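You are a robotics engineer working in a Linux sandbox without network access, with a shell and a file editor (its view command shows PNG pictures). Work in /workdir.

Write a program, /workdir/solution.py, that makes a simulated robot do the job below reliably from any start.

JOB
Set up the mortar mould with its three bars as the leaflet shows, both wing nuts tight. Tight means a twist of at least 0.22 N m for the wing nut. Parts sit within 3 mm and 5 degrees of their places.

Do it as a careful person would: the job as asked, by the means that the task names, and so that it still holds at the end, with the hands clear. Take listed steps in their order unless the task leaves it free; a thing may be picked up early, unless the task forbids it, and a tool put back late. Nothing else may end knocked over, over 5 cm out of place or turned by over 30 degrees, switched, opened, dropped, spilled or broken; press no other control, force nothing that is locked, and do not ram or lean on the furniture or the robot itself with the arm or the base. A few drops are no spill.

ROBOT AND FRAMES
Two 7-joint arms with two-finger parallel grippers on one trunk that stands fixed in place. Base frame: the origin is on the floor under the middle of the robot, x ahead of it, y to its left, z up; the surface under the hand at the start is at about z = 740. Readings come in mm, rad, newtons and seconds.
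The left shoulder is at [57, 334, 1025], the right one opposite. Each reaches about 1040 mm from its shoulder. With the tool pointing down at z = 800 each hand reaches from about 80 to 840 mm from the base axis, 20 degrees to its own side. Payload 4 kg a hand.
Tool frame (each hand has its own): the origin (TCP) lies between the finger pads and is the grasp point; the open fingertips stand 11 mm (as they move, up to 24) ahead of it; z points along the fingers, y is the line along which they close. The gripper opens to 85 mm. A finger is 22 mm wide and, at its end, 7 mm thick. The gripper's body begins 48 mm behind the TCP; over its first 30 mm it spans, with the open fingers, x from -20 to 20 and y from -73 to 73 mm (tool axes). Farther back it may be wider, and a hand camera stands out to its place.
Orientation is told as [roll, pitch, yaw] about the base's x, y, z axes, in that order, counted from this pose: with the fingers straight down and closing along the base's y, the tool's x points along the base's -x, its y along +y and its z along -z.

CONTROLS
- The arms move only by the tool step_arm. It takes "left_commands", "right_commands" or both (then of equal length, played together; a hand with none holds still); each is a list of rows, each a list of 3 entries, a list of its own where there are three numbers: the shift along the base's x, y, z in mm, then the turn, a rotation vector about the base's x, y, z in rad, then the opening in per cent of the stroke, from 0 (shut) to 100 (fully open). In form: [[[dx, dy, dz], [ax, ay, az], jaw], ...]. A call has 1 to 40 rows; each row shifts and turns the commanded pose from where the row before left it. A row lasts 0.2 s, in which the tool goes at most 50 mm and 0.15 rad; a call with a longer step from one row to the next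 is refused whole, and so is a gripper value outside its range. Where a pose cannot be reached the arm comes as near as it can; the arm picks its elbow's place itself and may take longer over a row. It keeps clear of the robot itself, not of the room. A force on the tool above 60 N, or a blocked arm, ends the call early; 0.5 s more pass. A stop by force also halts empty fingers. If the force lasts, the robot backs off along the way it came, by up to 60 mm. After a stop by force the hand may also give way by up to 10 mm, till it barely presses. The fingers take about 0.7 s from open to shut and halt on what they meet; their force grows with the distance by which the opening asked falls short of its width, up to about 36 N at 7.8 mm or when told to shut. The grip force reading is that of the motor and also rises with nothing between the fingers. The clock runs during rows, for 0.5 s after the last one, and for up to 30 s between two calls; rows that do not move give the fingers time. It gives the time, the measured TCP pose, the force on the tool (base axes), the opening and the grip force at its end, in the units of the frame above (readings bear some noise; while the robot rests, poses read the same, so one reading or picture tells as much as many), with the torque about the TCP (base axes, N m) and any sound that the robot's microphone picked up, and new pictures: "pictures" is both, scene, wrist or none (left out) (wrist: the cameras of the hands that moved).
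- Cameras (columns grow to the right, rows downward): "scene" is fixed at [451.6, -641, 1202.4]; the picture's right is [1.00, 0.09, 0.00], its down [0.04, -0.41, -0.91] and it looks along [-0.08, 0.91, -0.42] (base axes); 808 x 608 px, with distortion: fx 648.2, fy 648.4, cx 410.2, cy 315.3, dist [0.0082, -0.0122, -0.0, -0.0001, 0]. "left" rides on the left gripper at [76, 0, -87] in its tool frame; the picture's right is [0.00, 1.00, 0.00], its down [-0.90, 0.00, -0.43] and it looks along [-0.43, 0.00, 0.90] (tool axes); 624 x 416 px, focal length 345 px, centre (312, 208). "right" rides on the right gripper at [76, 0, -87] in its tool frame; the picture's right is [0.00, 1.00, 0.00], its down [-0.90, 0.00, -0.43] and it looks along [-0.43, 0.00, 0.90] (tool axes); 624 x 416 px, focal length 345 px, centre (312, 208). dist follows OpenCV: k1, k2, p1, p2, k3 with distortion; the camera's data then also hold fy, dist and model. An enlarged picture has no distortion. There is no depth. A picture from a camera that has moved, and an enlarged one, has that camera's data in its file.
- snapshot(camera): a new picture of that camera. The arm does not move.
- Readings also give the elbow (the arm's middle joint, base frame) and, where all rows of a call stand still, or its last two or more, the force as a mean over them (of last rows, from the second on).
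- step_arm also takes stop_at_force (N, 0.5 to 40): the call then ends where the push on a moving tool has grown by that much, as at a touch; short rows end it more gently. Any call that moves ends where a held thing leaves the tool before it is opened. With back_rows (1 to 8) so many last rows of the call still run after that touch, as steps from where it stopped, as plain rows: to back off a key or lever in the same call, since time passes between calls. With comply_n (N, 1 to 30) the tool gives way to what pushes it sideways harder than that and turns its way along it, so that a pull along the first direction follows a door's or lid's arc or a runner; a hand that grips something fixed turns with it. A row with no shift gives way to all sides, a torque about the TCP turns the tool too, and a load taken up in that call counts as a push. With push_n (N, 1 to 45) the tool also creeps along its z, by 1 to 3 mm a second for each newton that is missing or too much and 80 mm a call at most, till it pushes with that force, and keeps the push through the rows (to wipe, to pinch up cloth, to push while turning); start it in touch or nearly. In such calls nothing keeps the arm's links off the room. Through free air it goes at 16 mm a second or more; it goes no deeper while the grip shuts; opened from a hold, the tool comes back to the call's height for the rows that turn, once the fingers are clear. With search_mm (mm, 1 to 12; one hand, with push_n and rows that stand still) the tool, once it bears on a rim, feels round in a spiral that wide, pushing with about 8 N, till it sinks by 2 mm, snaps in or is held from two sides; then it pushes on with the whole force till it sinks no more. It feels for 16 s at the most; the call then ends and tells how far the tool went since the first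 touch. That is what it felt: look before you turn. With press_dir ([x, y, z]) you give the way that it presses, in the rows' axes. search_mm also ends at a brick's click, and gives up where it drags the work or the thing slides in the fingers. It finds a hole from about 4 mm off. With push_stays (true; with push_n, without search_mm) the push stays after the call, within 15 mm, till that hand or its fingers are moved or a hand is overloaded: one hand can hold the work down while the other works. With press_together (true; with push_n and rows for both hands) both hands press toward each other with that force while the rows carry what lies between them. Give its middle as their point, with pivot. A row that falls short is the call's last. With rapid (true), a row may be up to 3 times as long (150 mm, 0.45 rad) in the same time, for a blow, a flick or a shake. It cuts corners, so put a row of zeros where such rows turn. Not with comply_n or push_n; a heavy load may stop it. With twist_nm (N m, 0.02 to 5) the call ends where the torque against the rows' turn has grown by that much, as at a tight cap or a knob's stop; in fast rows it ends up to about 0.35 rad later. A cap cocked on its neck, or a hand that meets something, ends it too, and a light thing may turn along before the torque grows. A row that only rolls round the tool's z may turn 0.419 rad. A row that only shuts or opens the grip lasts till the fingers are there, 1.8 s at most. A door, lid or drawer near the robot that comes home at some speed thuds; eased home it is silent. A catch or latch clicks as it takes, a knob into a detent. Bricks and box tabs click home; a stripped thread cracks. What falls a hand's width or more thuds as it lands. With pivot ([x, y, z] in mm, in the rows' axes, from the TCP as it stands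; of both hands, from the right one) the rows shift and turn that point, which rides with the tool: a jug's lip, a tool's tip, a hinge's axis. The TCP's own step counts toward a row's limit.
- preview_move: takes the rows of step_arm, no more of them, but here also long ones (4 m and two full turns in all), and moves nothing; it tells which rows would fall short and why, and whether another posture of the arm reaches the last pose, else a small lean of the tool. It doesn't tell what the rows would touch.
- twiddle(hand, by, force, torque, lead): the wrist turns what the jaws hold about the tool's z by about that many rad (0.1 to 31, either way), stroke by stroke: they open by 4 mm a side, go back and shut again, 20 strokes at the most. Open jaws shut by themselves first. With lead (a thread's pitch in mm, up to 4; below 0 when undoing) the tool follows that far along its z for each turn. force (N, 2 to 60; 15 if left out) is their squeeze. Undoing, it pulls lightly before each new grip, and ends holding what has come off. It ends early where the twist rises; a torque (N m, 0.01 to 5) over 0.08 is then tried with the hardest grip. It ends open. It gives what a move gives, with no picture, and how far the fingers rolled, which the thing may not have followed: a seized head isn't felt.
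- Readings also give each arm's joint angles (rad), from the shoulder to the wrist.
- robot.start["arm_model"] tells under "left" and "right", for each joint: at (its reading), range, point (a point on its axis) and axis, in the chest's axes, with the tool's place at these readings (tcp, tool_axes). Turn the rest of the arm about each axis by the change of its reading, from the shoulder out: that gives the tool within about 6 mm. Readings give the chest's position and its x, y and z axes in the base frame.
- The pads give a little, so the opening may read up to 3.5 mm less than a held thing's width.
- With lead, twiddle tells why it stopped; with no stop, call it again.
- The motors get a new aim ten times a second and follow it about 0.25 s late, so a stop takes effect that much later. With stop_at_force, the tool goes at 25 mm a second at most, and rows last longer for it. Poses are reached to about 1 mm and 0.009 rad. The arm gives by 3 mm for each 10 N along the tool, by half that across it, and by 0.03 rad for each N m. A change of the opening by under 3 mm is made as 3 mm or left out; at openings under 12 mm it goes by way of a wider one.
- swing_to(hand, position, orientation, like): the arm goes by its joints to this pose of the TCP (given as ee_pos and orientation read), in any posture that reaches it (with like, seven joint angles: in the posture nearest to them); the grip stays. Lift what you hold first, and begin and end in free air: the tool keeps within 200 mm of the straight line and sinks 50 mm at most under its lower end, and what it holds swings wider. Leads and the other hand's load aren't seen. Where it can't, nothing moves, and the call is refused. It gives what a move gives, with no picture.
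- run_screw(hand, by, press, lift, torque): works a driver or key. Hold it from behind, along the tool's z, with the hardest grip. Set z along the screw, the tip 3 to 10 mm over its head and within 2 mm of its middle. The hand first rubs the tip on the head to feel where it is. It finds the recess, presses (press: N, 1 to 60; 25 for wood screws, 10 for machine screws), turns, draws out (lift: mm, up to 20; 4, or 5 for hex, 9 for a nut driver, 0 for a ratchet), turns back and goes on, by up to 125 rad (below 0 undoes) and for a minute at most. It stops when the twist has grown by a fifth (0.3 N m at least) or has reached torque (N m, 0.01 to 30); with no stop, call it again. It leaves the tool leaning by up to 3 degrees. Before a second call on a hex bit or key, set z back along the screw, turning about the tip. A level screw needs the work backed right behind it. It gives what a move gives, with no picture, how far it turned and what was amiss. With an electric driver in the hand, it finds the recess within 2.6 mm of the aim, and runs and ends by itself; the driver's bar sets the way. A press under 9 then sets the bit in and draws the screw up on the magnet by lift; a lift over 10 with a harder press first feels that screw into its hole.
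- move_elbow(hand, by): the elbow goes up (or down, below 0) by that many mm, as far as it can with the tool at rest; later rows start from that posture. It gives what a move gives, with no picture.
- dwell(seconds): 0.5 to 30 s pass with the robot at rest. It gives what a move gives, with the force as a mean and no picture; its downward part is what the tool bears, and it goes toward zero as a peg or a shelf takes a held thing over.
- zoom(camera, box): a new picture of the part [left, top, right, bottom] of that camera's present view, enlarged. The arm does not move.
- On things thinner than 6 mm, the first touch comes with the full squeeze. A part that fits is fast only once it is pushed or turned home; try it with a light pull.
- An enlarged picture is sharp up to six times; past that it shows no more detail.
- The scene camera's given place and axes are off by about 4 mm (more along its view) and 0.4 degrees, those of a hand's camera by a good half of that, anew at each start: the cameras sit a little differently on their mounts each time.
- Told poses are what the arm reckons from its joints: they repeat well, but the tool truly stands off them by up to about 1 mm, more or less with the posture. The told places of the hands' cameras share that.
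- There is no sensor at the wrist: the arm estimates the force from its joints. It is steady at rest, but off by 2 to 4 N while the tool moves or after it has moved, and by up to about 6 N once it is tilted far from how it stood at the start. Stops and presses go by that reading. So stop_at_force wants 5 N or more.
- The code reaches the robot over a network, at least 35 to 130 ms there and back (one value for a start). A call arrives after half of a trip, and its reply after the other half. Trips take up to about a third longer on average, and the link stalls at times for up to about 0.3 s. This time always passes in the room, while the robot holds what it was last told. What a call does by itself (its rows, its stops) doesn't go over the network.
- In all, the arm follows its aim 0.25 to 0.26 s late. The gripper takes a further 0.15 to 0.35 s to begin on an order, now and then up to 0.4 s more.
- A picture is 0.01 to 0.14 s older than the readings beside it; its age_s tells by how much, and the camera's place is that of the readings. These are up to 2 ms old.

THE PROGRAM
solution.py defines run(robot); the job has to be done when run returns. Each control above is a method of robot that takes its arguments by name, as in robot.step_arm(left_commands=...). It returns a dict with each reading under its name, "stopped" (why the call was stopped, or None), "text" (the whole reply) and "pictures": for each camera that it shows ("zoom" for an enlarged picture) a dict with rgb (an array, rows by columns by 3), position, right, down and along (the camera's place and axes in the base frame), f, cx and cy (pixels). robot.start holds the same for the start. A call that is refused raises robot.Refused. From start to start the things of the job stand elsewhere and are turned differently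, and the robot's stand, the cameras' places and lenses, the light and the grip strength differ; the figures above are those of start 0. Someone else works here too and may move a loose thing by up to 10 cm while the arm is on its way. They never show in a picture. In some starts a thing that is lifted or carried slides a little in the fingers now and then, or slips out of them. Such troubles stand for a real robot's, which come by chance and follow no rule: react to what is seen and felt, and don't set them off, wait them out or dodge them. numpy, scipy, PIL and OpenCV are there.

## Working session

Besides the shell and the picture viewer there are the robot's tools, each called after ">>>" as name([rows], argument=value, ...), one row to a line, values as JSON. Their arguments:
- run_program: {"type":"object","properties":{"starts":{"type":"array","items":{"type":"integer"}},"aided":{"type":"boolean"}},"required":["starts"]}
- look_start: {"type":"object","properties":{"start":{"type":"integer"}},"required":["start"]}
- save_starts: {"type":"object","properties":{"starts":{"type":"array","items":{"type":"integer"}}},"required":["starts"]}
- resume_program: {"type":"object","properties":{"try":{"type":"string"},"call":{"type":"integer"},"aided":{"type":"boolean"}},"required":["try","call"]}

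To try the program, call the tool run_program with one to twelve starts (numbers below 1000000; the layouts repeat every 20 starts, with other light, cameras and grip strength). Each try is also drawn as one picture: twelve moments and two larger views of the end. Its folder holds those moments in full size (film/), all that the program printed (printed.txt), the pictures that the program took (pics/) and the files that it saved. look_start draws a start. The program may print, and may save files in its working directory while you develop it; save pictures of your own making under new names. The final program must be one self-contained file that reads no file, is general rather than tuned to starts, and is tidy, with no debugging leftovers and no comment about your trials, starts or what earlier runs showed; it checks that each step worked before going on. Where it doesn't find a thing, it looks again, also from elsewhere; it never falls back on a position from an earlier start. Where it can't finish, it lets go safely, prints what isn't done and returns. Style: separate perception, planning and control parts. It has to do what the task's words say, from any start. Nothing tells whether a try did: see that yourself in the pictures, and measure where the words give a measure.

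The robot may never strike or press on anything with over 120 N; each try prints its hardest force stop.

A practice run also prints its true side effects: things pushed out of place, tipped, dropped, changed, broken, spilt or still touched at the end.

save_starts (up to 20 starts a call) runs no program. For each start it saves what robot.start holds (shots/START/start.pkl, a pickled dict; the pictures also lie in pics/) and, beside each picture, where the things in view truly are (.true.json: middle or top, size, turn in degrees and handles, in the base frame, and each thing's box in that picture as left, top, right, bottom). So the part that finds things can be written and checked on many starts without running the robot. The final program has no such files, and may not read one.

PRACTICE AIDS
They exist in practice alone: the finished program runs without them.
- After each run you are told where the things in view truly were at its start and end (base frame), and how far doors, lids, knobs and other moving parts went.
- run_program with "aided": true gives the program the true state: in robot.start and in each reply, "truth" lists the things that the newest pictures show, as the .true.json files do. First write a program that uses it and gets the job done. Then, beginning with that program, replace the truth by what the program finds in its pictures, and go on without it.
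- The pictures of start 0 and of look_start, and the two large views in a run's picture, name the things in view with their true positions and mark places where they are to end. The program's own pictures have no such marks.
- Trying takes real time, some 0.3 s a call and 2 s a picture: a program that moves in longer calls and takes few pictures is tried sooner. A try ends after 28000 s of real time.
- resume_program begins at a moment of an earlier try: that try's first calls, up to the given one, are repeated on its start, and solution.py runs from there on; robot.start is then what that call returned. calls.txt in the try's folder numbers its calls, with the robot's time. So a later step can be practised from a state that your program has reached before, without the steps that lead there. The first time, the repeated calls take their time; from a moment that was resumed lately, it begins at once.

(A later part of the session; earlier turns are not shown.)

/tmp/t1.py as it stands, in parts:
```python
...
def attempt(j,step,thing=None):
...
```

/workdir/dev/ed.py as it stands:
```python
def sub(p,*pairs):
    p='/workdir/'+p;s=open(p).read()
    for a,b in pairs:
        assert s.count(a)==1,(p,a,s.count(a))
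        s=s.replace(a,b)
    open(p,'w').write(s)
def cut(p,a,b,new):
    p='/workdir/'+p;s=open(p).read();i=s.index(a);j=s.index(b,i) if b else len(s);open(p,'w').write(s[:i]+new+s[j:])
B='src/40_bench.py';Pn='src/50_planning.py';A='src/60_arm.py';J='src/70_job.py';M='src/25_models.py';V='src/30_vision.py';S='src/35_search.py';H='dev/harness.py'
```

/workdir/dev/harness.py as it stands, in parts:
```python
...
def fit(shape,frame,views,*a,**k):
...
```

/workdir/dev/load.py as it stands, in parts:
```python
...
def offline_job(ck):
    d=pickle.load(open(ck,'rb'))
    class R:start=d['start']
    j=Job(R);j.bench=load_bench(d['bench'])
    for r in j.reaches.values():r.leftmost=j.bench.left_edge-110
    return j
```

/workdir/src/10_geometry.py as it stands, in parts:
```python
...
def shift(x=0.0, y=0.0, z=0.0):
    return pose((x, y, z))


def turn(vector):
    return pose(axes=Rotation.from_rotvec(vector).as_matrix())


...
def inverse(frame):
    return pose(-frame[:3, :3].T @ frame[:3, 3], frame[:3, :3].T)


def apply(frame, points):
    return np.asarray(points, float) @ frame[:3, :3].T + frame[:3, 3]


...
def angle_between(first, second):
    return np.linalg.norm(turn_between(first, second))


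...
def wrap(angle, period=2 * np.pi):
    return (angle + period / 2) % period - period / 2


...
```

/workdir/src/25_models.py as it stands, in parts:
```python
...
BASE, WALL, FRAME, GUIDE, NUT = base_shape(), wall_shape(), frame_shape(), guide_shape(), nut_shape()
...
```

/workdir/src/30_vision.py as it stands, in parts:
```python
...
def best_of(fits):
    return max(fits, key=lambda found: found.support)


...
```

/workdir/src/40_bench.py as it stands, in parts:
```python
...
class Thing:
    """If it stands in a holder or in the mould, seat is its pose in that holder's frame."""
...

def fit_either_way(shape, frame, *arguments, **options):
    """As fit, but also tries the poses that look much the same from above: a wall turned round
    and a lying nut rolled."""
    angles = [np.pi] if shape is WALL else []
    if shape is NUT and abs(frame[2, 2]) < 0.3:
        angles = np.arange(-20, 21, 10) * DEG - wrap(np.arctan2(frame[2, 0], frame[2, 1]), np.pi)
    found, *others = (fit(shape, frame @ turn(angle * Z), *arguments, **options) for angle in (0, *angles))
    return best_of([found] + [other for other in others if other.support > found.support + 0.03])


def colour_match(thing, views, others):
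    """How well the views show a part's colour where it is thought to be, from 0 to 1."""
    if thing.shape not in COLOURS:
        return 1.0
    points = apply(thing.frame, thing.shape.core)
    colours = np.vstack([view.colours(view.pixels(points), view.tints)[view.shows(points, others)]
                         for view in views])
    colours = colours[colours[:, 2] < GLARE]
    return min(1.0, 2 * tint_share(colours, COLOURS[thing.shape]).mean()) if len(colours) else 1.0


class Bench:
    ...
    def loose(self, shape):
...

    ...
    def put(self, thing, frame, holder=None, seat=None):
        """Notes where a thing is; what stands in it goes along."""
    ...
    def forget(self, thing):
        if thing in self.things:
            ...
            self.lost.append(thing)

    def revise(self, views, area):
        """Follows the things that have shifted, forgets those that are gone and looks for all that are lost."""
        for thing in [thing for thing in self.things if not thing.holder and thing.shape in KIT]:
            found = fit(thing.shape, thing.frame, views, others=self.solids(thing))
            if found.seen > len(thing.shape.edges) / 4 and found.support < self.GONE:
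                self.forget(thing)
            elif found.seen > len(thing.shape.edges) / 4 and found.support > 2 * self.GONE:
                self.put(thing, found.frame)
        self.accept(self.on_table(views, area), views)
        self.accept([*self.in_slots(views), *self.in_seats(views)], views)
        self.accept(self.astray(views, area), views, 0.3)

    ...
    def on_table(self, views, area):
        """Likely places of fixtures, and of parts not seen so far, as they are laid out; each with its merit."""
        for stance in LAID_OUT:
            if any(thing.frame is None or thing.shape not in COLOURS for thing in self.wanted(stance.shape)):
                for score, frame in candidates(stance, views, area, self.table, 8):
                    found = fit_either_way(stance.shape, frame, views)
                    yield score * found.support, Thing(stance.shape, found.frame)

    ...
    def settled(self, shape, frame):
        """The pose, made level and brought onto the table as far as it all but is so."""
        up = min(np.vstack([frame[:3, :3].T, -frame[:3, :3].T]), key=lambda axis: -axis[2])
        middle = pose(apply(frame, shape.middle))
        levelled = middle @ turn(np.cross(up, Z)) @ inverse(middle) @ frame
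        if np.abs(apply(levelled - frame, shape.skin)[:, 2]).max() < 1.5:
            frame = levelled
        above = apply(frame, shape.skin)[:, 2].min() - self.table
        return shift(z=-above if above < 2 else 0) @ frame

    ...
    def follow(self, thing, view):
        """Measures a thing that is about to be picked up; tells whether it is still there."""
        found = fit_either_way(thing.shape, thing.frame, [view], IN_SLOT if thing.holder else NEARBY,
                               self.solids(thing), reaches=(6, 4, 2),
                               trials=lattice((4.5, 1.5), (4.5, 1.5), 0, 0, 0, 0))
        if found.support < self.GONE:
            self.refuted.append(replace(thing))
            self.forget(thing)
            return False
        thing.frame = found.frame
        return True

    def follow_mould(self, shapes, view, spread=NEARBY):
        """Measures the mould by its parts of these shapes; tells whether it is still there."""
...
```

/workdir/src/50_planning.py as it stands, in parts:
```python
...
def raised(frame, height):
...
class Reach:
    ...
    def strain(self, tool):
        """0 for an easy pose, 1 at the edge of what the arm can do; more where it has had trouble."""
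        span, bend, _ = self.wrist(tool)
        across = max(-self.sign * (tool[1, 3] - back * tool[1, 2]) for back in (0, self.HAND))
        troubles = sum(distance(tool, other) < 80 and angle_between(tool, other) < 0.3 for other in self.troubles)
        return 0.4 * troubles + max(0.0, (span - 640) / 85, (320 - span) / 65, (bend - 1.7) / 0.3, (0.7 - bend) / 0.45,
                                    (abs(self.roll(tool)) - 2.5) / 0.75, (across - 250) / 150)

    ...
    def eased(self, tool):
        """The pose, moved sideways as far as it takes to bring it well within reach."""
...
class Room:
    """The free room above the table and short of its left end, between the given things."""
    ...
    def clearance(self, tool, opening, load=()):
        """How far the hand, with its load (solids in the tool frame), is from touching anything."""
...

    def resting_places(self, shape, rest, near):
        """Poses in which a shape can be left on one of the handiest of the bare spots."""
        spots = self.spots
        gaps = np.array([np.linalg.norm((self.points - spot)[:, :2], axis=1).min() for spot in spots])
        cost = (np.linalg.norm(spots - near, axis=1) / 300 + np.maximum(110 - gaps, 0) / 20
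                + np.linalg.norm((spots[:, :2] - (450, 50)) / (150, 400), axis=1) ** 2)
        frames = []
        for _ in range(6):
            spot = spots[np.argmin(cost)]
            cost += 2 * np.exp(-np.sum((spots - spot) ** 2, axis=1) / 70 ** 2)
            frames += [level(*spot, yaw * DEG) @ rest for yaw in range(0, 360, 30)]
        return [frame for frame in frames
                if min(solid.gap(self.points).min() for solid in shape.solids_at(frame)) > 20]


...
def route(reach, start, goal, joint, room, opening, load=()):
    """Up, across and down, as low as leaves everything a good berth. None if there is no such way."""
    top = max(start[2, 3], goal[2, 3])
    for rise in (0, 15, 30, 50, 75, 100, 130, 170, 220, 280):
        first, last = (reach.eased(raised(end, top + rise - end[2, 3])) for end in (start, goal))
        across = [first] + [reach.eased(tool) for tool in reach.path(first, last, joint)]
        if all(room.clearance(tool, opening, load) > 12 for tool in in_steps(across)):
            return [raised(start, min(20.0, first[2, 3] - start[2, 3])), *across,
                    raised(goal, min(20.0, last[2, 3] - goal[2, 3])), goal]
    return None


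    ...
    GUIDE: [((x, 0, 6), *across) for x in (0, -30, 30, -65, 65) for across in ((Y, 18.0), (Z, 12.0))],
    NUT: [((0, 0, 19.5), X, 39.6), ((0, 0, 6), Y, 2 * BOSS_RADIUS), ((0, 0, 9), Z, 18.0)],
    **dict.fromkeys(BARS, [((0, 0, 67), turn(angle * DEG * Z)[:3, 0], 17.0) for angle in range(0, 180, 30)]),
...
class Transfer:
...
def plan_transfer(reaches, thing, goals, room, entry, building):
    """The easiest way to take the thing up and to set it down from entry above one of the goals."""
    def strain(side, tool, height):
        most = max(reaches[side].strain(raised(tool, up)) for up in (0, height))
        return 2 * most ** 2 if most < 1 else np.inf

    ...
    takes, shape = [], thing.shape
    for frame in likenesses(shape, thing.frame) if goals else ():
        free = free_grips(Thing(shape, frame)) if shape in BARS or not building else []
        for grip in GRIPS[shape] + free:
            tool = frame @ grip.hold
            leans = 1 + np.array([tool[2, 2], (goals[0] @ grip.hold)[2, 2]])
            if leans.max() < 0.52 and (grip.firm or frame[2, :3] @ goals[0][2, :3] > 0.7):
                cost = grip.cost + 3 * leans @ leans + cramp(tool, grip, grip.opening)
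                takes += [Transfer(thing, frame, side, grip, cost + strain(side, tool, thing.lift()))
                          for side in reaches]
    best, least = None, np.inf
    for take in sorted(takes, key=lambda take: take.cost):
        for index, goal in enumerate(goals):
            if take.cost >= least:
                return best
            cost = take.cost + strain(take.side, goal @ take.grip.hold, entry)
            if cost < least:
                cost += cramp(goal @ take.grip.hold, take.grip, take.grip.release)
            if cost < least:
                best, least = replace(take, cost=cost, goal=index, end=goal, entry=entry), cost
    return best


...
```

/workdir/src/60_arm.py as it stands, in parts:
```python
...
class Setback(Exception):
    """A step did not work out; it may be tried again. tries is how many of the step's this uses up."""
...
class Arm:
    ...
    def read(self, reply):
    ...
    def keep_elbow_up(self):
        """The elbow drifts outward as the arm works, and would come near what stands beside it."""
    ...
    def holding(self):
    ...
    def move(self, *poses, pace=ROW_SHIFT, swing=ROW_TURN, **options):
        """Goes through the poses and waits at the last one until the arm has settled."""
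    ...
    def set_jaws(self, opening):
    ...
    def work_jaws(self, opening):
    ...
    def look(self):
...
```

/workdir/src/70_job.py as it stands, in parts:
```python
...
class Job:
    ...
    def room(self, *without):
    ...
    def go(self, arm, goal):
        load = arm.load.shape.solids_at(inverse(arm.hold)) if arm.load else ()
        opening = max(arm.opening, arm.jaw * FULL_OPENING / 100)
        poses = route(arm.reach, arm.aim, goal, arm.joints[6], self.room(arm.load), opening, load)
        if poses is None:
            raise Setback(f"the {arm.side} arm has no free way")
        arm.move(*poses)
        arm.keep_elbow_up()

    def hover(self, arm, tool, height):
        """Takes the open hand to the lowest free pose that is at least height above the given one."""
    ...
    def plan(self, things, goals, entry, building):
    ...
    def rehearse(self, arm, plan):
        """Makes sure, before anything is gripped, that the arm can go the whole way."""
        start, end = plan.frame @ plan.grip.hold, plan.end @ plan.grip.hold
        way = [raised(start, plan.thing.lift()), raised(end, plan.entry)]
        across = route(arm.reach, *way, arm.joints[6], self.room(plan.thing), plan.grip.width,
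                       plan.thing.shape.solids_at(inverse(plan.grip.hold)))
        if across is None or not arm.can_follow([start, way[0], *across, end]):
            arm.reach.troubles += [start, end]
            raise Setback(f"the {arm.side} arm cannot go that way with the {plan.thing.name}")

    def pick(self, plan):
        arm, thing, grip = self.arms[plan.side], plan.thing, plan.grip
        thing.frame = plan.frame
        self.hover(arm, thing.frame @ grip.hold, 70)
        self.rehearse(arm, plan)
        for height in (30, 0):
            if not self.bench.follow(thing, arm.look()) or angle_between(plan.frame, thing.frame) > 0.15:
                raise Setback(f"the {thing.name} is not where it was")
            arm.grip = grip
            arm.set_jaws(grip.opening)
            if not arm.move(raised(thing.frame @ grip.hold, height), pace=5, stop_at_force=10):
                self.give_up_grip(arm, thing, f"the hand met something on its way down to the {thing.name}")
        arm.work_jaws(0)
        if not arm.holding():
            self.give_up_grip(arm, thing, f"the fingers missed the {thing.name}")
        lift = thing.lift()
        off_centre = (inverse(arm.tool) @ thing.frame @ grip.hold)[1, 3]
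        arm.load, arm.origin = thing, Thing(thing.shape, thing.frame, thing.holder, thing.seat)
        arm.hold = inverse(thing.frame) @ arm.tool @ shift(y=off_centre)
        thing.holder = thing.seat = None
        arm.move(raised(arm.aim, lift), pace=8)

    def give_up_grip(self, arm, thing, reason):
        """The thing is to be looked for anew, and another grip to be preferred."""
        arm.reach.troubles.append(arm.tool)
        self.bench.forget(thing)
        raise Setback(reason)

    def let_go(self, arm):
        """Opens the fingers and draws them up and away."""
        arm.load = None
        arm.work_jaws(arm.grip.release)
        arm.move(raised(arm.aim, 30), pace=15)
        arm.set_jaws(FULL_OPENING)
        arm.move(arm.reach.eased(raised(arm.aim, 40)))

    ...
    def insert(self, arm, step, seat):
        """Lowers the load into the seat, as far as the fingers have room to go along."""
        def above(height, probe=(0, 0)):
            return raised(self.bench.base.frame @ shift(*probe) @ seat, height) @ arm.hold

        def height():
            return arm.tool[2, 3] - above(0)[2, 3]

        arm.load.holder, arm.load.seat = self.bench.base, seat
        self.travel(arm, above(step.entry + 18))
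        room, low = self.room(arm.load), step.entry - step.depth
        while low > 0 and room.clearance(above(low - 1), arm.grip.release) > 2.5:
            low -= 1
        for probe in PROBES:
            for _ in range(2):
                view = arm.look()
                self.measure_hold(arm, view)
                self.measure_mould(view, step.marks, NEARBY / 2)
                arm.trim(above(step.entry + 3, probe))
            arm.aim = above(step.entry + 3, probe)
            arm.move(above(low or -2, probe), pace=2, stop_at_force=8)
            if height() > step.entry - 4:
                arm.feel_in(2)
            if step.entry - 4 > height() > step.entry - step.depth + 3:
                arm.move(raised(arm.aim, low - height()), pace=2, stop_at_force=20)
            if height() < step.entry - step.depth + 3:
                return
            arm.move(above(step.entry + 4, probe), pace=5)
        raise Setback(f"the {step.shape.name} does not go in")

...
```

```bash
cd /workdir; W=200 ./lg runs/028_start14 | awk '$1>=262 && $1<=330' | grep -v 'plan 0.0s' | cut -c1-170; echo ....; W=170 ./lg runs/028_start12 | awk '/== 13/{f=1} f' | grep -v 'plan 0.0s' | tail -42
```

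```text
263 673s #71 follow divider sup 0.59 n116 [-1.5 0.1 -0.2 9.4 -0.6 -0.4]
266 679s picked F[-0.9 1.1 -2.8] M[-0.1 -0.31 -0.15] op47.2 q7 1.43
269 690s #72 follow_load divider sup 0.45 n94 [-1.1 -0.2 -0.4 -0.1 4.9 -0.8]
269 690s #73 follow_load divider sup 0.44 n95 [-1.2 -0.2 -1.5 -0.2 7.3 -0.8]
271 692s #74 follow_load divider sup 0.47 n94 [-0. -0.1 0.3 0.3 1.4 -0.5]
271 692s #75 follow_load divider sup 0.48 n94 [-0. -0.1 0.3 0.4 3.9 -0.5]
275 699s set down divider [510.0 210.0 740.0 | 0.0 0.0 0.0]
278 714s #76 follow_mould mould sup 0.84 n1120 [-0.9 -2.6 0. -1.5 1.2 -0.9]
281 717s #77 follow divider sup 0.88 n101 [ -0.8 -2.4 -0.7 -0. 0.2 -38.7]
283 720s #78 follow divider sup 0.83 n90 [ 0.1 0.7 -0.8 -0. 0.1 -0.9]
286 726s picked F[-1.4 1.9 -1.4] M[-0.24 -0.05 -0.06] op8.2 q7 1.20
288 729s #79 follow_load divider sup 0.90 n62 [ -0.3 0.3 -0.6 -17.1 2. -1. ]
288 729s #80 follow_load divider sup 0.90 n62 [ -0.3 0.3 -0.6 -18.5 2. -1. ]
288 729s #81 follow_mould mould sup 0.86 n609 [ 0.4 0.4 0.6 -0.3 0.1 -0.9]
292 733s #82 follow_load divider sup 0.93 n62 [ -0.1 0. -0.2 -10.7 1.5 -0.2]
292 733s #83 follow_load divider sup 0.92 n62 [ -0.1 -0. -0.2 -10.4 1.5 -0.2]
292 733s #84 follow_mould mould sup 0.89 n408 [-0.3 -0. 0.1 0.2 0.2 0.9]
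295 742s ! step_arm stopped in row 3 (left hand): it sank and bears again, or is held from two sides; the commanded pose is now the measured one [] [575.1, 12.4, 802.0] [
295 742s search ['the left tool went since the first touch: [-0.2, 1.9, -5.2]', 'stopped in row 3 (left hand): it sank and bears again, or is held from two sides; the com
295 742s inserted [ -0.8 1.8 -2.5 -14. -6.4 0.1] F[-0.6 2.5 2.1] M[-0.32 -0.13 0.02] op8.2 q7 0.86
298 748s ! step_arm stopped in row 3 (left hand): the arm was blocked (hand on something outside); the commanded pose is now the measured one [] [553.7, 21.9, 800.7] [-1.
298 748s PRINT Setback with a divider in its grooves: the left arm stopped: stopped in row 3 (left hand): the arm was blocked (hand on something outside); the commanded p
303 762s #85 follow_mould mould sup 0.21 n691 [-1.1 -0.6 3.7 0.1 0.4 5.2]
303 762s PRINT Setback with a divider in its grooves: the mould is not where it was.
313 786s revise9 edge 580.00 3 views; lost ['mould base']
313 786s accept mould base 0.41 [515.4 22.7 739.2 | -0.0 0.0 2.3] | rejected mould base 0.24 mould base 0.23 mould base 0.22
313 786s revised in 1s; lost []
314 786s #86 follow_mould mould sup 0.88 n762 [-0.3 -0. -0.2 0.5 1.9 1.2]
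314 786s #87 above_seat divider sup 1.00 n42 [-0.5 0. -0.3 -0. -0.4 0.4]
314 786s #88 above_seat divider sup 1.00 n40 [-0. -0. -1. -0.7 -2.8 0.4]
314 786s above_seat divider -0.34
314 786s == 6 the hopper frame
314 786s plan 0.2s none hopper frame
314 786s plan 0.6s none hopper frame
314 786s plan 0.3s none hopper frame
314 786s plan 0.2s none hopper frame
314 786s drag hopper frame [659.9 286.3 736.0 | -0.0 -0.0 88.1]
320 805s dragged to [699.9 286.3 736.0 | -0.0 -0.0 88.1]
327 826s revise10 edge 580.00 3 views; lost ['hopper frame']
327 826s accept hopper frame 0.45 [689.6 283.7 740.0 | 0.0 0.0 88.5] | rejected 
327 826s revised in 6s; lost []
327 826s plan 0.2s hopper frame left 0.00 grip[0.0 0.0 24.0 | 180.0 0.0 180.0] 0
330 836s #89 follow hopper frame sup 0.93 n393 [-0.4 0.2 -0.9 0.2 2.6 0.2]
....
1182 3009s #364 follow_load black bar sup 0.69 n128 [-4.2 2.4 -0.1 33.3 57. -0.4]
1182 3009s #365 follow_load black bar sup 0.67 n128 [-0.8 0.5 -0.5 10.4 17.2 -0.1]
1182 3009s #366 follow_mould mould sup 0.87 n151 [-0.5 -0.1 -0.2 -0.1 0.1 1.8]
1186 3013s #367 follow_load black bar sup 0.71 n128 [-1.1 0.7 0.1 12. 18.2 -0.2]
1186 3013s #368 follow_load black bar sup 0.72 n128 [-1.1 0.7 0.1 12.4 18.8 -0.2]
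1186 3013s #369 follow_mould mould sup 0.85 n170 [ 0. 0.1 -0.3 -0.1 0.1 -0.3]
1191 3036s search ['the right tool went since the first touch: [-1.6, -1.3, -2.4]'] [463.1, 228.5, 892.0]
1193 3038s #370 follow_load black bar sup 0.68 n128 [-0.6 -0.3 2.4 -3.9 3.6 0.4]
1193 3038s #371 follow_load black bar sup 0.66 n147 [-0.4 -0.4 2.9 12.9 30.6 0.2]
1193 3038s #372 follow_mould mould sup 0.88 n172 [ 0.1 0.1 -0.4 -0.1 0.1 0.2]
1197 3041s #373 follow_load black bar sup 0.69 n146 [-0.9 0.3 0.5 17.9 34.8 0.1]
1197 3041s #374 follow_load black bar sup 0.67 n128 [ 5.1 -2.9 -0. -32. -54.9 0. ]
1197 3041s #375 follow_mould mould sup 0.86 n175 [-0.1 -0.2 -0.4 -0.1 0.1 -0.3]
1202 3057s ! step_arm stopped in row 3 (right hand): it sank and bears again, or is held from two sides; the commanded pose is now the measured one [] [463.9, 228.2, 886.
1202 3057s search ['the right tool went since the first touch: [-2.6, -1.7, -6.3]', 'stopped in row 3 (right hand): it sank and bears again, or is held from two sides; th
1203 3062s inserted [-0.7 -4.1 20.8 0.7 21.2 0.4] F[-3.6 -0.6 10.4] M[ 0.22 -0.41 0.46] op16.8 q7 0.97
1207 3067s #376 follow_mould mould sup 0.79 n133 [ 0. -0.1 -0.3 -0.4 0.2 -1.5]
1207 3067s #377 above_seat black bar sup 0.18 n136 [ 0.1 -0.4 -0.5 0.5 0.2 0. ]
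1207 3067s #378 above_seat black bar sup 0.28 n149 [-0. -0.1 12.5 -9. -0.6 0. ]
1207 3067s above_seat black bar None
1207 3067s PRINT Setback with the black bar in its hole: the black bar is not in its place.
1217 3092s revise26 edge 680.00 3 views; lost ['black bar']
1217 3092s accept | rejected black bar 0.05 black bar 0.02 black bar 0.00
1217 3092s accept black bar 0.32 [469.3 246.4 752.1 | -10.3 -2.4 141.6] | rejected black bar 0.31 black bar 0.31 black bar 0.28
1217 3092s revised in 9s; lost []
1217 3092s plan 1.2s black bar right 3.33 grip[11.3 0.0 87.7 | 180.0 -30.0 180.0] 4
1221 3116s #379 follow black bar sup 0.85 n72 [-0.2 0.4 0.4 -0.1 -0. -0. ]
1223 3119s #380 follow black bar sup 0.81 n75 [-0.3 -0.3 0.6 0.1 -0.1 0.3]
1226 3124s picked F[ 1. -1.5 -0.5] M[ 0.11 -0.16 0.23] op16.8 q7 -2.10
1228 3128s #381 follow_load black bar sup 0.74 n63 [ 0.1 0.1 -1.6 -0. -1. -0.1]
1228 3128s #382 follow_load black bar sup 0.74 n62 [ 0.1 0.1 -1.6 -0. -0.3 -0.1]
1228 3128s #383 follow_mould mould sup 0.91 n41 [-0.3 -0.6 -0. 0.1 -0. -3.7]
1232 3132s #384 follow_load black bar sup 0.71 n51 [-0.5 -0.1 -0.7 -0.3 7.6 0.1]
1232 3132s #385 follow_load black bar sup 0.71 n54 [-0.5 -0.1 -0.6 -0.3 8.2 0. ]
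1232 3132s #386 follow_mould mould sup 0.89 n42 [-0.1 -0.2 0. 0. -0. -0.4]
1236 3143s inserted [-0.4 -0.1 -1.4 1.2 6.1 -2.2] F[0.8 0.5 4.2] M[ 0.02 -0.08 0.21] op16.8 q7 -1.34
1240 3148s #387 follow_mould mould sup 0.85 n148 [-0.3 0.1 1.3 -0.1 -0.1 -4.2]
1240 3148s #388 above_seat black bar sup 0.84 n87 [-0.3 -0.3 -0. 0.4 -0.2 -0. ]
1240 3148s #389 above_seat black bar sup 0.83 n87 [-0.2 0. -0.9 4.1 -1. -0. ]
1240 3148s above_seat black bar -0.03
1243 3155s PRINT The mould is set up.
1243 3155s cpu 278.09 elbow y 524.10 edge 680.00
```

```bash
cd /workdir; tail -1 runs/028_start14/log.txt; sed -n '405,408p' runs/028_start14/calls.txt | cut -c1-300; W=200 ./lg runs/028_start14 | awk '$1>=386 && $1<=440' | grep -v 'plan 0.0s\|#' | cut -c1-170; ls runs/028_start14/film
```

```text
1175 3159s cpu 402.98 elbow y 584.00 edge 580.00
405 1030.0 s step_arm
406 1031.4 s step_arm
407 1039.2 s step_arm
408 1042.3 s step_arm
390 975s revise12 edge 580.00 3 views; lost ['bar guide']
390 975s accept | rejected bar guide 0.00
390 975s accept bar guide 0.49 [513.0 101.6 753.5 | 179.3 -0.7 -177.7] | rejected bar guide 0.48
390 975s revised in 6s; lost []
390 975s plan 0.3s none bar guide
390 975s plan 1.1s bar guide right 8.78 grip[-81.9 0.0 23.3 | 180.0 -58.7 -0.0] 0
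390 975s plan 0.3s bar guide right 0.21 grip[0.0 0.0 27.4 | 180.0 0.0 180.0] 0
394 1000s preview right hand would fall short: row 10, 11, 12, 13 (row 10: the arm would meet the other arm; short by 25.0 mm and 0.0 rad; no clear posture reaches the la
394 1000s PRINT Setback with the bar guide: the right arm cannot go that way with the bar guide.
397 1011s plan 0.4s none bar guide
397 1011s plan 1.1s bar guide left 9.23 grip[-81.9 0.0 23.3 | 180.0 -58.7 -0.0] 48
397 1011s plan 0.3s bar guide right 0.00 grip[0.0 0.0 27.4 | 180.0 0.0 180.0] 0
406 1031s picked F[-1.7 -0.4 -1.9] M[ 0. 0.01 -0.1 ] op17.9 q7 -3.04
407 1039s ! step_arm stopped in row 30 (left hand): the arm was blocked (upper arm on something outside); the commanded pose is now the measured one [] [429.0, 163.4, 100
407 1039s PRINT Setback with the bar guide: the left arm stopped: stopped in row 30 (left hand): the arm was blocked (upper arm on something outside); the commanded pose 
407 1039s DROP bar guide at row 15
408 1042s ! step_arm stopped in row 13 (left hand): the held thing left the tool; the commanded pose is now the measured one [] [434.2, 140.5, 1003.3] [-1.7, 1.4, -1.4] F
408 1042s PRINT Setback with the bar guide: the left arm stopped: the bar guide slipped out.
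420 1072s revise13 edge 580.00 3 views; lost ['bar guide']
420 1072s accept bar guide 0.50 [470.6 118.2 752.0 | 180.0 0.0 -13.1] | rejected 
420 1072s revised in 6s; lost []
420 1072s plan 0.3s bar guide right 0.00 grip[0.0 0.0 27.4 | 180.0 0.0 180.0] 0
433 1114s picked F[-2.8 -0.4 -2.3] M[ 0.04 -0.47 -0.14] op17.9 q7 -0.79
438 1129s inserted [-0.3 0.5 1.4 0.5 2.3 2.2] F[-2. 0. 3.5] M[-0.12 -0.11 0.23] op17.9 q7 2.32
00_0s.png
01_52s.png
02_162s.png
03_304s.png
04_481s.png
05_744s.png
06_1086s.png
07_1353s.png
08_1666s.png
09_2162s.png
10_2662s.png
11_3159s.png
```

```bash
cd /workdir; python3 - <<'E'
exec(open('dev/ed.py').read())
cut(B,'def fit_either_way','def colour_match','''def squared(shape, frame):
    """A lying nut may have rolled until a wing touches; it is gripped just as if it had not."""
    if shape is not NUT or abs(frame[2, 2]) > 0.7:
        return frame
    return frame @ turn(-wrap(np.arctan2(frame[2, 0], frame[2, 1]), np.pi) * Z)


def fit_either_way(shape, frame, *arguments, **options):
    """As fit, but also tries the poses that look much the same: a wall turned round, a nut turned a little."""
    angles = {WALL: [180], NUT: [-20, -10, 10, 20]}.get(shape, [])
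    found, *others = (fit(shape, squared(shape, frame) @ turn(angle * DEG * Z), *arguments, **options)
                      for angle in (0, *angles))
    return best_of([found] + [other for other in others if other.support > found.support + 0.03])


''')
sub(B,("                self.put(thing, found.frame)\n        self.accept","                self.put(thing, self.settled(thing.shape, found.frame))\n        self.accept"),
("                    yield score * found.support, Thing(stance.shape, found.frame)","                    yield score * found.support, Thing(stance.shape, self.settled(stance.shape, found.frame))"),
('''        """The pose, made level and brought onto the table as far as it all but is so."""
''','''        """The pose, made level and brought onto the table as far as it all but is so."""
        frame = squared(shape, frame)
'''),
("""        thing.frame = found.frame
        return True

    def follow_mould""","""        thing.frame = found.frame if thing.holder else self.settled(thing.shape, found.frame)
        return True

    def follow_mould"""))
sub(Pn,("(across - 250) / 150","(across - 210) / 150"),
('''    def resting_places(''','''    def overhead(self, tool):
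        """How far the tool has to rise to have its fingers well above all that is near them."""
        near = np.linalg.norm((self.points - tool[:3, 3])[:, :2], axis=1) < 45
        return 30.0 + self.points[near, 2].max(initial=tool[2, 3]) - tool[2, 3]

    def resting_places('''),
("""    top = max(start[2, 3], goal[2, 3])
    for rise in (0, 15, 30, 50, 75, 100, 130, 170, 220, 280):
        first, last = (reach.eased(raised(end, top + rise - end[2, 3])) for end in (start, goal))
""","""    for height in min(start[2, 3], goal[2, 3]) + np.array([0, 15, 30, 50, 75, 100, 130, 170, 220, 280, 340]):
        first, last = (reach.eased(raised(end, max(0.0, height - end[2, 3]))) for end in (start, goal))
"""),
("((0, 0, 9), Z, 18.0)","((0, 0, 9), Z, 19.5)"),
("""    def strain(side, tool, height):
        most = max(reaches[side].strain(raised(tool, up)) for up in (0, height))
""","""    def strain(side, frame, grip, height):
        tool = frame @ grip.hold
        height = max(height, apply(frame, shape.skin)[:, 2].max() + 30 - tool[2, 3])
        most = max(reaches[side].strain(raised(tool, up)) for up in (0, height))
"""),
("cost + strain(side, tool, thing.lift()))","cost + strain(side, frame, grip, thing.lift()))"),
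("strain(take.side, goal @ take.grip.hold, entry)","strain(take.side, goal, take.grip, entry)"))
sub(J,("""        arm.move(*poses)
        arm.keep_elbow_up()
""","""        for stage in np.array_split(poses, 1 + len(poses) // 12):
            arm.move(*stage)
            arm.keep_elbow_up()
"""),
("""            arm.reach.troubles += [start, end]
""","""            arm.reach.troubles.append(end)
"""),
("""            if step.entry - 4 > height() > step.entry - step.depth + 3:
                arm.move(""","""            short, beyond = step.entry - 4 > height() > step.entry - step.depth + 3, low and height() < low - 1
            if short or beyond:
                arm.move("""),
("""        arm.load = None
        arm.work_jaws(arm.grip.release)
        arm.move(raised(arm.aim, 30), pace=15)
""","""        arm.load = None
        arm.work_jaws(arm.grip.release)
        arm.move(raised(arm.aim, self.room().overhead(arm.aim)), pace=15)
"""))
cut(J,'    def pick(self, plan):','    def let_go','''    def pick(self, plan):
        """Takes a thing up. Until it is held, the grip counts as a trouble, so that the next try prefers another."""
        arm, thing, grip = self.arms[plan.side], plan.thing, plan.grip
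        thing.frame = plan.frame
        arm.reach.troubles.append(thing.frame @ grip.hold)
        self.hover(arm, thing.frame @ grip.hold, 70)
        self.rehearse(arm, plan)
        for height in (Room([thing]).overhead(thing.frame @ grip.hold), 0):
            if (not self.bench.follow(thing, arm.look()) or angle_between(plan.frame, thing.frame) > 0.45
                    or self.room(thing).clearance(thing.frame @ grip.hold, grip.opening) < -1.0):
                arm.reach.troubles.pop()
                raise Setback(f"the {thing.name} is not where it was")
            arm.grip = grip
            arm.set_jaws(grip.opening)
            if not arm.move(raised(thing.frame @ grip.hold, height), pace=5, stop_at_force=10):
                self.bench.forget(thing)
                raise Setback(f"the hand met something on its way down to the {thing.name}")
        arm.work_jaws(0)
        if not arm.holding():
            self.bench.forget(thing)
            raise Setback(f"the fingers missed the {thing.name}")
        arm.reach.troubles.pop()
        lift = thing.lift()
        off_centre = (inverse(arm.tool) @ thing.frame @ grip.hold)[1, 3]
        arm.load, arm.origin = thing, Thing(thing.shape, thing.frame, thing.holder, thing.seat)
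        arm.hold = inverse(thing.frame) @ arm.tool @ shift(y=off_centre)
        thing.holder = thing.seat = None
        arm.move(raised(arm.aim, lift), pace=8)

''')
E
cat /tmp/t1.py
```

```text
exec(open('/workdir/dev/load.py').read())
def attempt(j,step,thing=None):
    b=j.bench;goals=[raised(b.base.frame@x,step.entry-step.depth) for x in step.seats]
    for k in range(4):
        t=time.time();parts=[thing] if thing else b.loose(step.shape);p=j.plan(parts,goals,step.depth+20,True)
        if p:print(' build',p.side,'%.2f'%p.cost,P(p.frame@p.grip.hold),'%.1fs'%(time.time()-t));return
        ladder=[(goals,step.depth+20)]
        for rest in RESTS[step.shape]:
            places=j.room().resting_places(step.shape,rest,parts[0].middle());ladder.append((places,20))
            if p:=j.next_move(parts,ladder):break
        if p:print(' move',len(ladder)-1,p.side,'%.2f'%p.cost,p.grip.width,P(p.frame@p.grip.hold),P(places[p.goal]@p.grip.hold),'%.1fs'%(time.time()-t));b.put(p.thing,places[p.goal]);continue
        d=plan_drag(j.reaches,parts[0],j.room(parts[0]));print(' drag',d and (d[0],P(d[1]),d[2]),'%.1fs'%(time.time()-t))
        if not d:return
        b.put(parts[0],pose(d[2])@parts[0].frame)
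import warnings;warnings.simplefilter('ignore')
print('nut');attempt(offline_job('runs/024_start10/ck_9.pkl'),STEPS[9])
print('divider');attempt(offline_job('runs/024_start9/ck_5.pkl'),STEPS[5])
print('wall');attempt(offline_job('runs/022_start0/ck_1.pkl'),STEPS[1])
print('guide');j=offline_job('runs/022_start1/ck_7.pkl');g=j.bench.loose(GUIDE)[0];g.frame=level(473,77,740,-92*DEG);attempt(j,STEPS[7])
print('guide side');j=offline_job('runs/022_start1/ck_7.pkl');g=j.bench.loose(GUIDE)[0];g.frame=g.frame@LYING_GUIDE;attempt(j,STEPS[7])
print('frame side');j=offline_job('runs/022_start1/ck_6.pkl');g=j.bench.loose(FRAME)[0];g.frame=g.frame@shift(0,8,28)@ON_SIDE;attempt(j,STEPS[6])
print('bar');j=offline_job('runs/024_start11/ck_12.pkl');g=j.bench.loose(YELLOW_BAR)[0];j.bench.put(g,level(500,-10,740,1)@LYING_BAR);attempt(j,STEPS[11])
print('rolled nut');j=offline_job('runs/025_start8/ck_8.pkl');g=j.bench.loose(NUT)[0];j.bench.put(g,level(420,100,740,1)@LYING_NUT@turn(20*DEG*Z));attempt(j,STEPS[8],g)
print('nut 8');attempt(offline_job('runs/025_start8/ck_8.pkl'),STEPS[8])
print('nut 1');attempt(offline_job('runs/025_start1/ck_9.pkl'),STEPS[9])
```

```bash
cd /workdir; cat >> /tmp/t1.py <<'E'
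print('nut 18');j=offline_job('runs/028_start18/ck_8.pkl')
for n in j.bench.loose(NUT):n.frame=j.bench.settled(NUT,n.frame)
attempt(j,STEPS[8])
print('nut 19');j=offline_job('runs/028_start19/ck_9.pkl')
for n in j.bench.loose(NUT):n.frame=j.bench.settled(NUT,n.frame)
attempt(j,STEPS[9])
print('wall 16');attempt(offline_job('runs/028_start16/ck_1.pkl'),STEPS[1])
E
python3 /tmp/t1.py 2>&1 | cut -c1-150
```

```text
nut
 move 2 left 2.40 39.6 [662.3 153.3 764.1 | -180.0 0.0 -22.2] [427.7 -25.6 764.1 | -180.0 0.0 -150.0] 4.8s
 move 1 left 2.01 39.6 [433.6 -22.1 765.9 | 180.0 40.0 30.0] [375.1 -141.3 766.3 | -180.0 -50.0 -150.0] 0.4s
 build left 0.00 [360.0 -150.0 767.4 | 180.0 0.0 -60.0] 0.0s
divider
 move 2 left 2.34 46.7 [380.0 -0.9 763.3 | 180.0 0.0 -98.4] [605.2 123.0 763.1 | -180.0 -0.0 -150.0] 1.2s
 move 1 left 2.74 46.7 [584.1 110.8 764.5 | 180.0 -45.0 30.0] [350.7 360.0 778.2 | 180.0 45.0 0.0] 0.4s
 build left 1.04 [330.0 356.6 793.0 | 180.0 10.0 -90.0] 0.0s
wall
 move 2 left 2.44 40.0 [476.5 557.8 765.6 | 180.0 40.0 -95.2] [459.9 -12.8 842.8 | 180.0 -50.0 -120.0] 0.4s
 build right 2.53 [431.2 -19.1 861.9 | 180.0 60.0 150.0] 0.1s
guide
 drag ('left', '[473.0 77.0 776.2 | 180.0 0.0 180.0]', array([-61.28,  51.42,   0.  ])) 1.8s
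 build right 0.01 [411.7 128.4 767.4 | 180.0 0.0 88.0] 0.3s
guide side
 move 2 left 1.96 12.0 [387.0 105.1 767.5 | 180.0 -40.0 -104.5] [440.9 345.8 869.5 | 180.0 50.0 120.0] 0.5s
 build right 3.06 [429.5 318.2 874.5 | -180.0 60.0 -150.0] 0.1s
frame side
 move 2 left 2.65 16.0 [607.5 388.7 808.4 | 180.0 -45.0 75.1] [429.8 365.0 869.4 | 180.0 45.0 120.0] 0.4s
 build right 3.16 [433.7 320.6 871.7 | -180.0 60.0 -150.0] 0.1s
bar
 build left 2.10 [515.6 14.3 768.1 | 180.0 30.0 57.3] 0.1s
rolled nut
 move 2 left 2.24 19.5 [416.4 97.3 767.6 | -180.0 30.0 -122.7] [511.5 2.7 767.9 | -180.0 10.0 -150.0] 1.9s
 move 1 right 2.01 39.6 [517.9 -13.6 765.9 | -180.0 40.0 -60.0] [540.0 -377.5 766.3 | 180.0 -50.0 90.0] 0.4s
 build right 1.23 [540.0 -360.0 767.4 | 180.0 0.0 -0.0] 0.0s
nut 8
 move 1 right 1.92 39.6 [521.9 -151.5 766.0 | -180.0 40.0 -81.2] [518.7 -15.1 766.3 | 180.0 -50.0 120.0] 0.4s
 build right 1.23 [510.0 0.0 767.4 | 180.0 0.0 30.0] 0.0s
nut 1
 move 1 left 3.28 39.6 [454.1 -329.8 764.4 | 180.0 -50.0 -7.5] [322.0 136.1 769.3 | -180.0 40.0 -120.0] 0.3s
 build left 1.21 [330.0 150.0 767.4 | 180.0 0.0 -30.0] 0.0s
nut 18
 move 1 right 2.51 39.6 [422.0 -2.0 766.6 | 180.0 30.0 83.2] [489.1 -345.7 763.1 | -180.0 -60.0 120.0] 1.4s
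 build right 0.24 [480.0 -330.0 767.4 | 180.0 0.0 30.0] 0.0s
nut 19
 move 2 right 2.40 39.6 [597.6 -238.2 764.1 | 180.0 0.0 -25.4] [544.5 -427.7 764.1 | -180.0 0.0 120.0] 3.9s
 move 1 right 2.22 39.6 [547.9 -433.6 765.9 | -180.0 40.0 -60.0] [368.7 254.9 766.3 | 180.0 -50.0 120.0] 1.2s
 build left 1.47 [360.0 270.0 767.4 | 180.0 0.0 30.0] 0.0s
wall 16
 build right 3.51 [409.1 -258.8 841.9 | 180.0 60.0 -120.0] 0.1s
```

```bash
cd /workdir; ./devsol "with_drops(robot,2,.5,.1);dev_run(robot)"
```

```text
exec(open('/workdir/dev/harness.py').read())
def run(robot):
    with_drops(robot,2,.5,.1);dev_run(robot)
```

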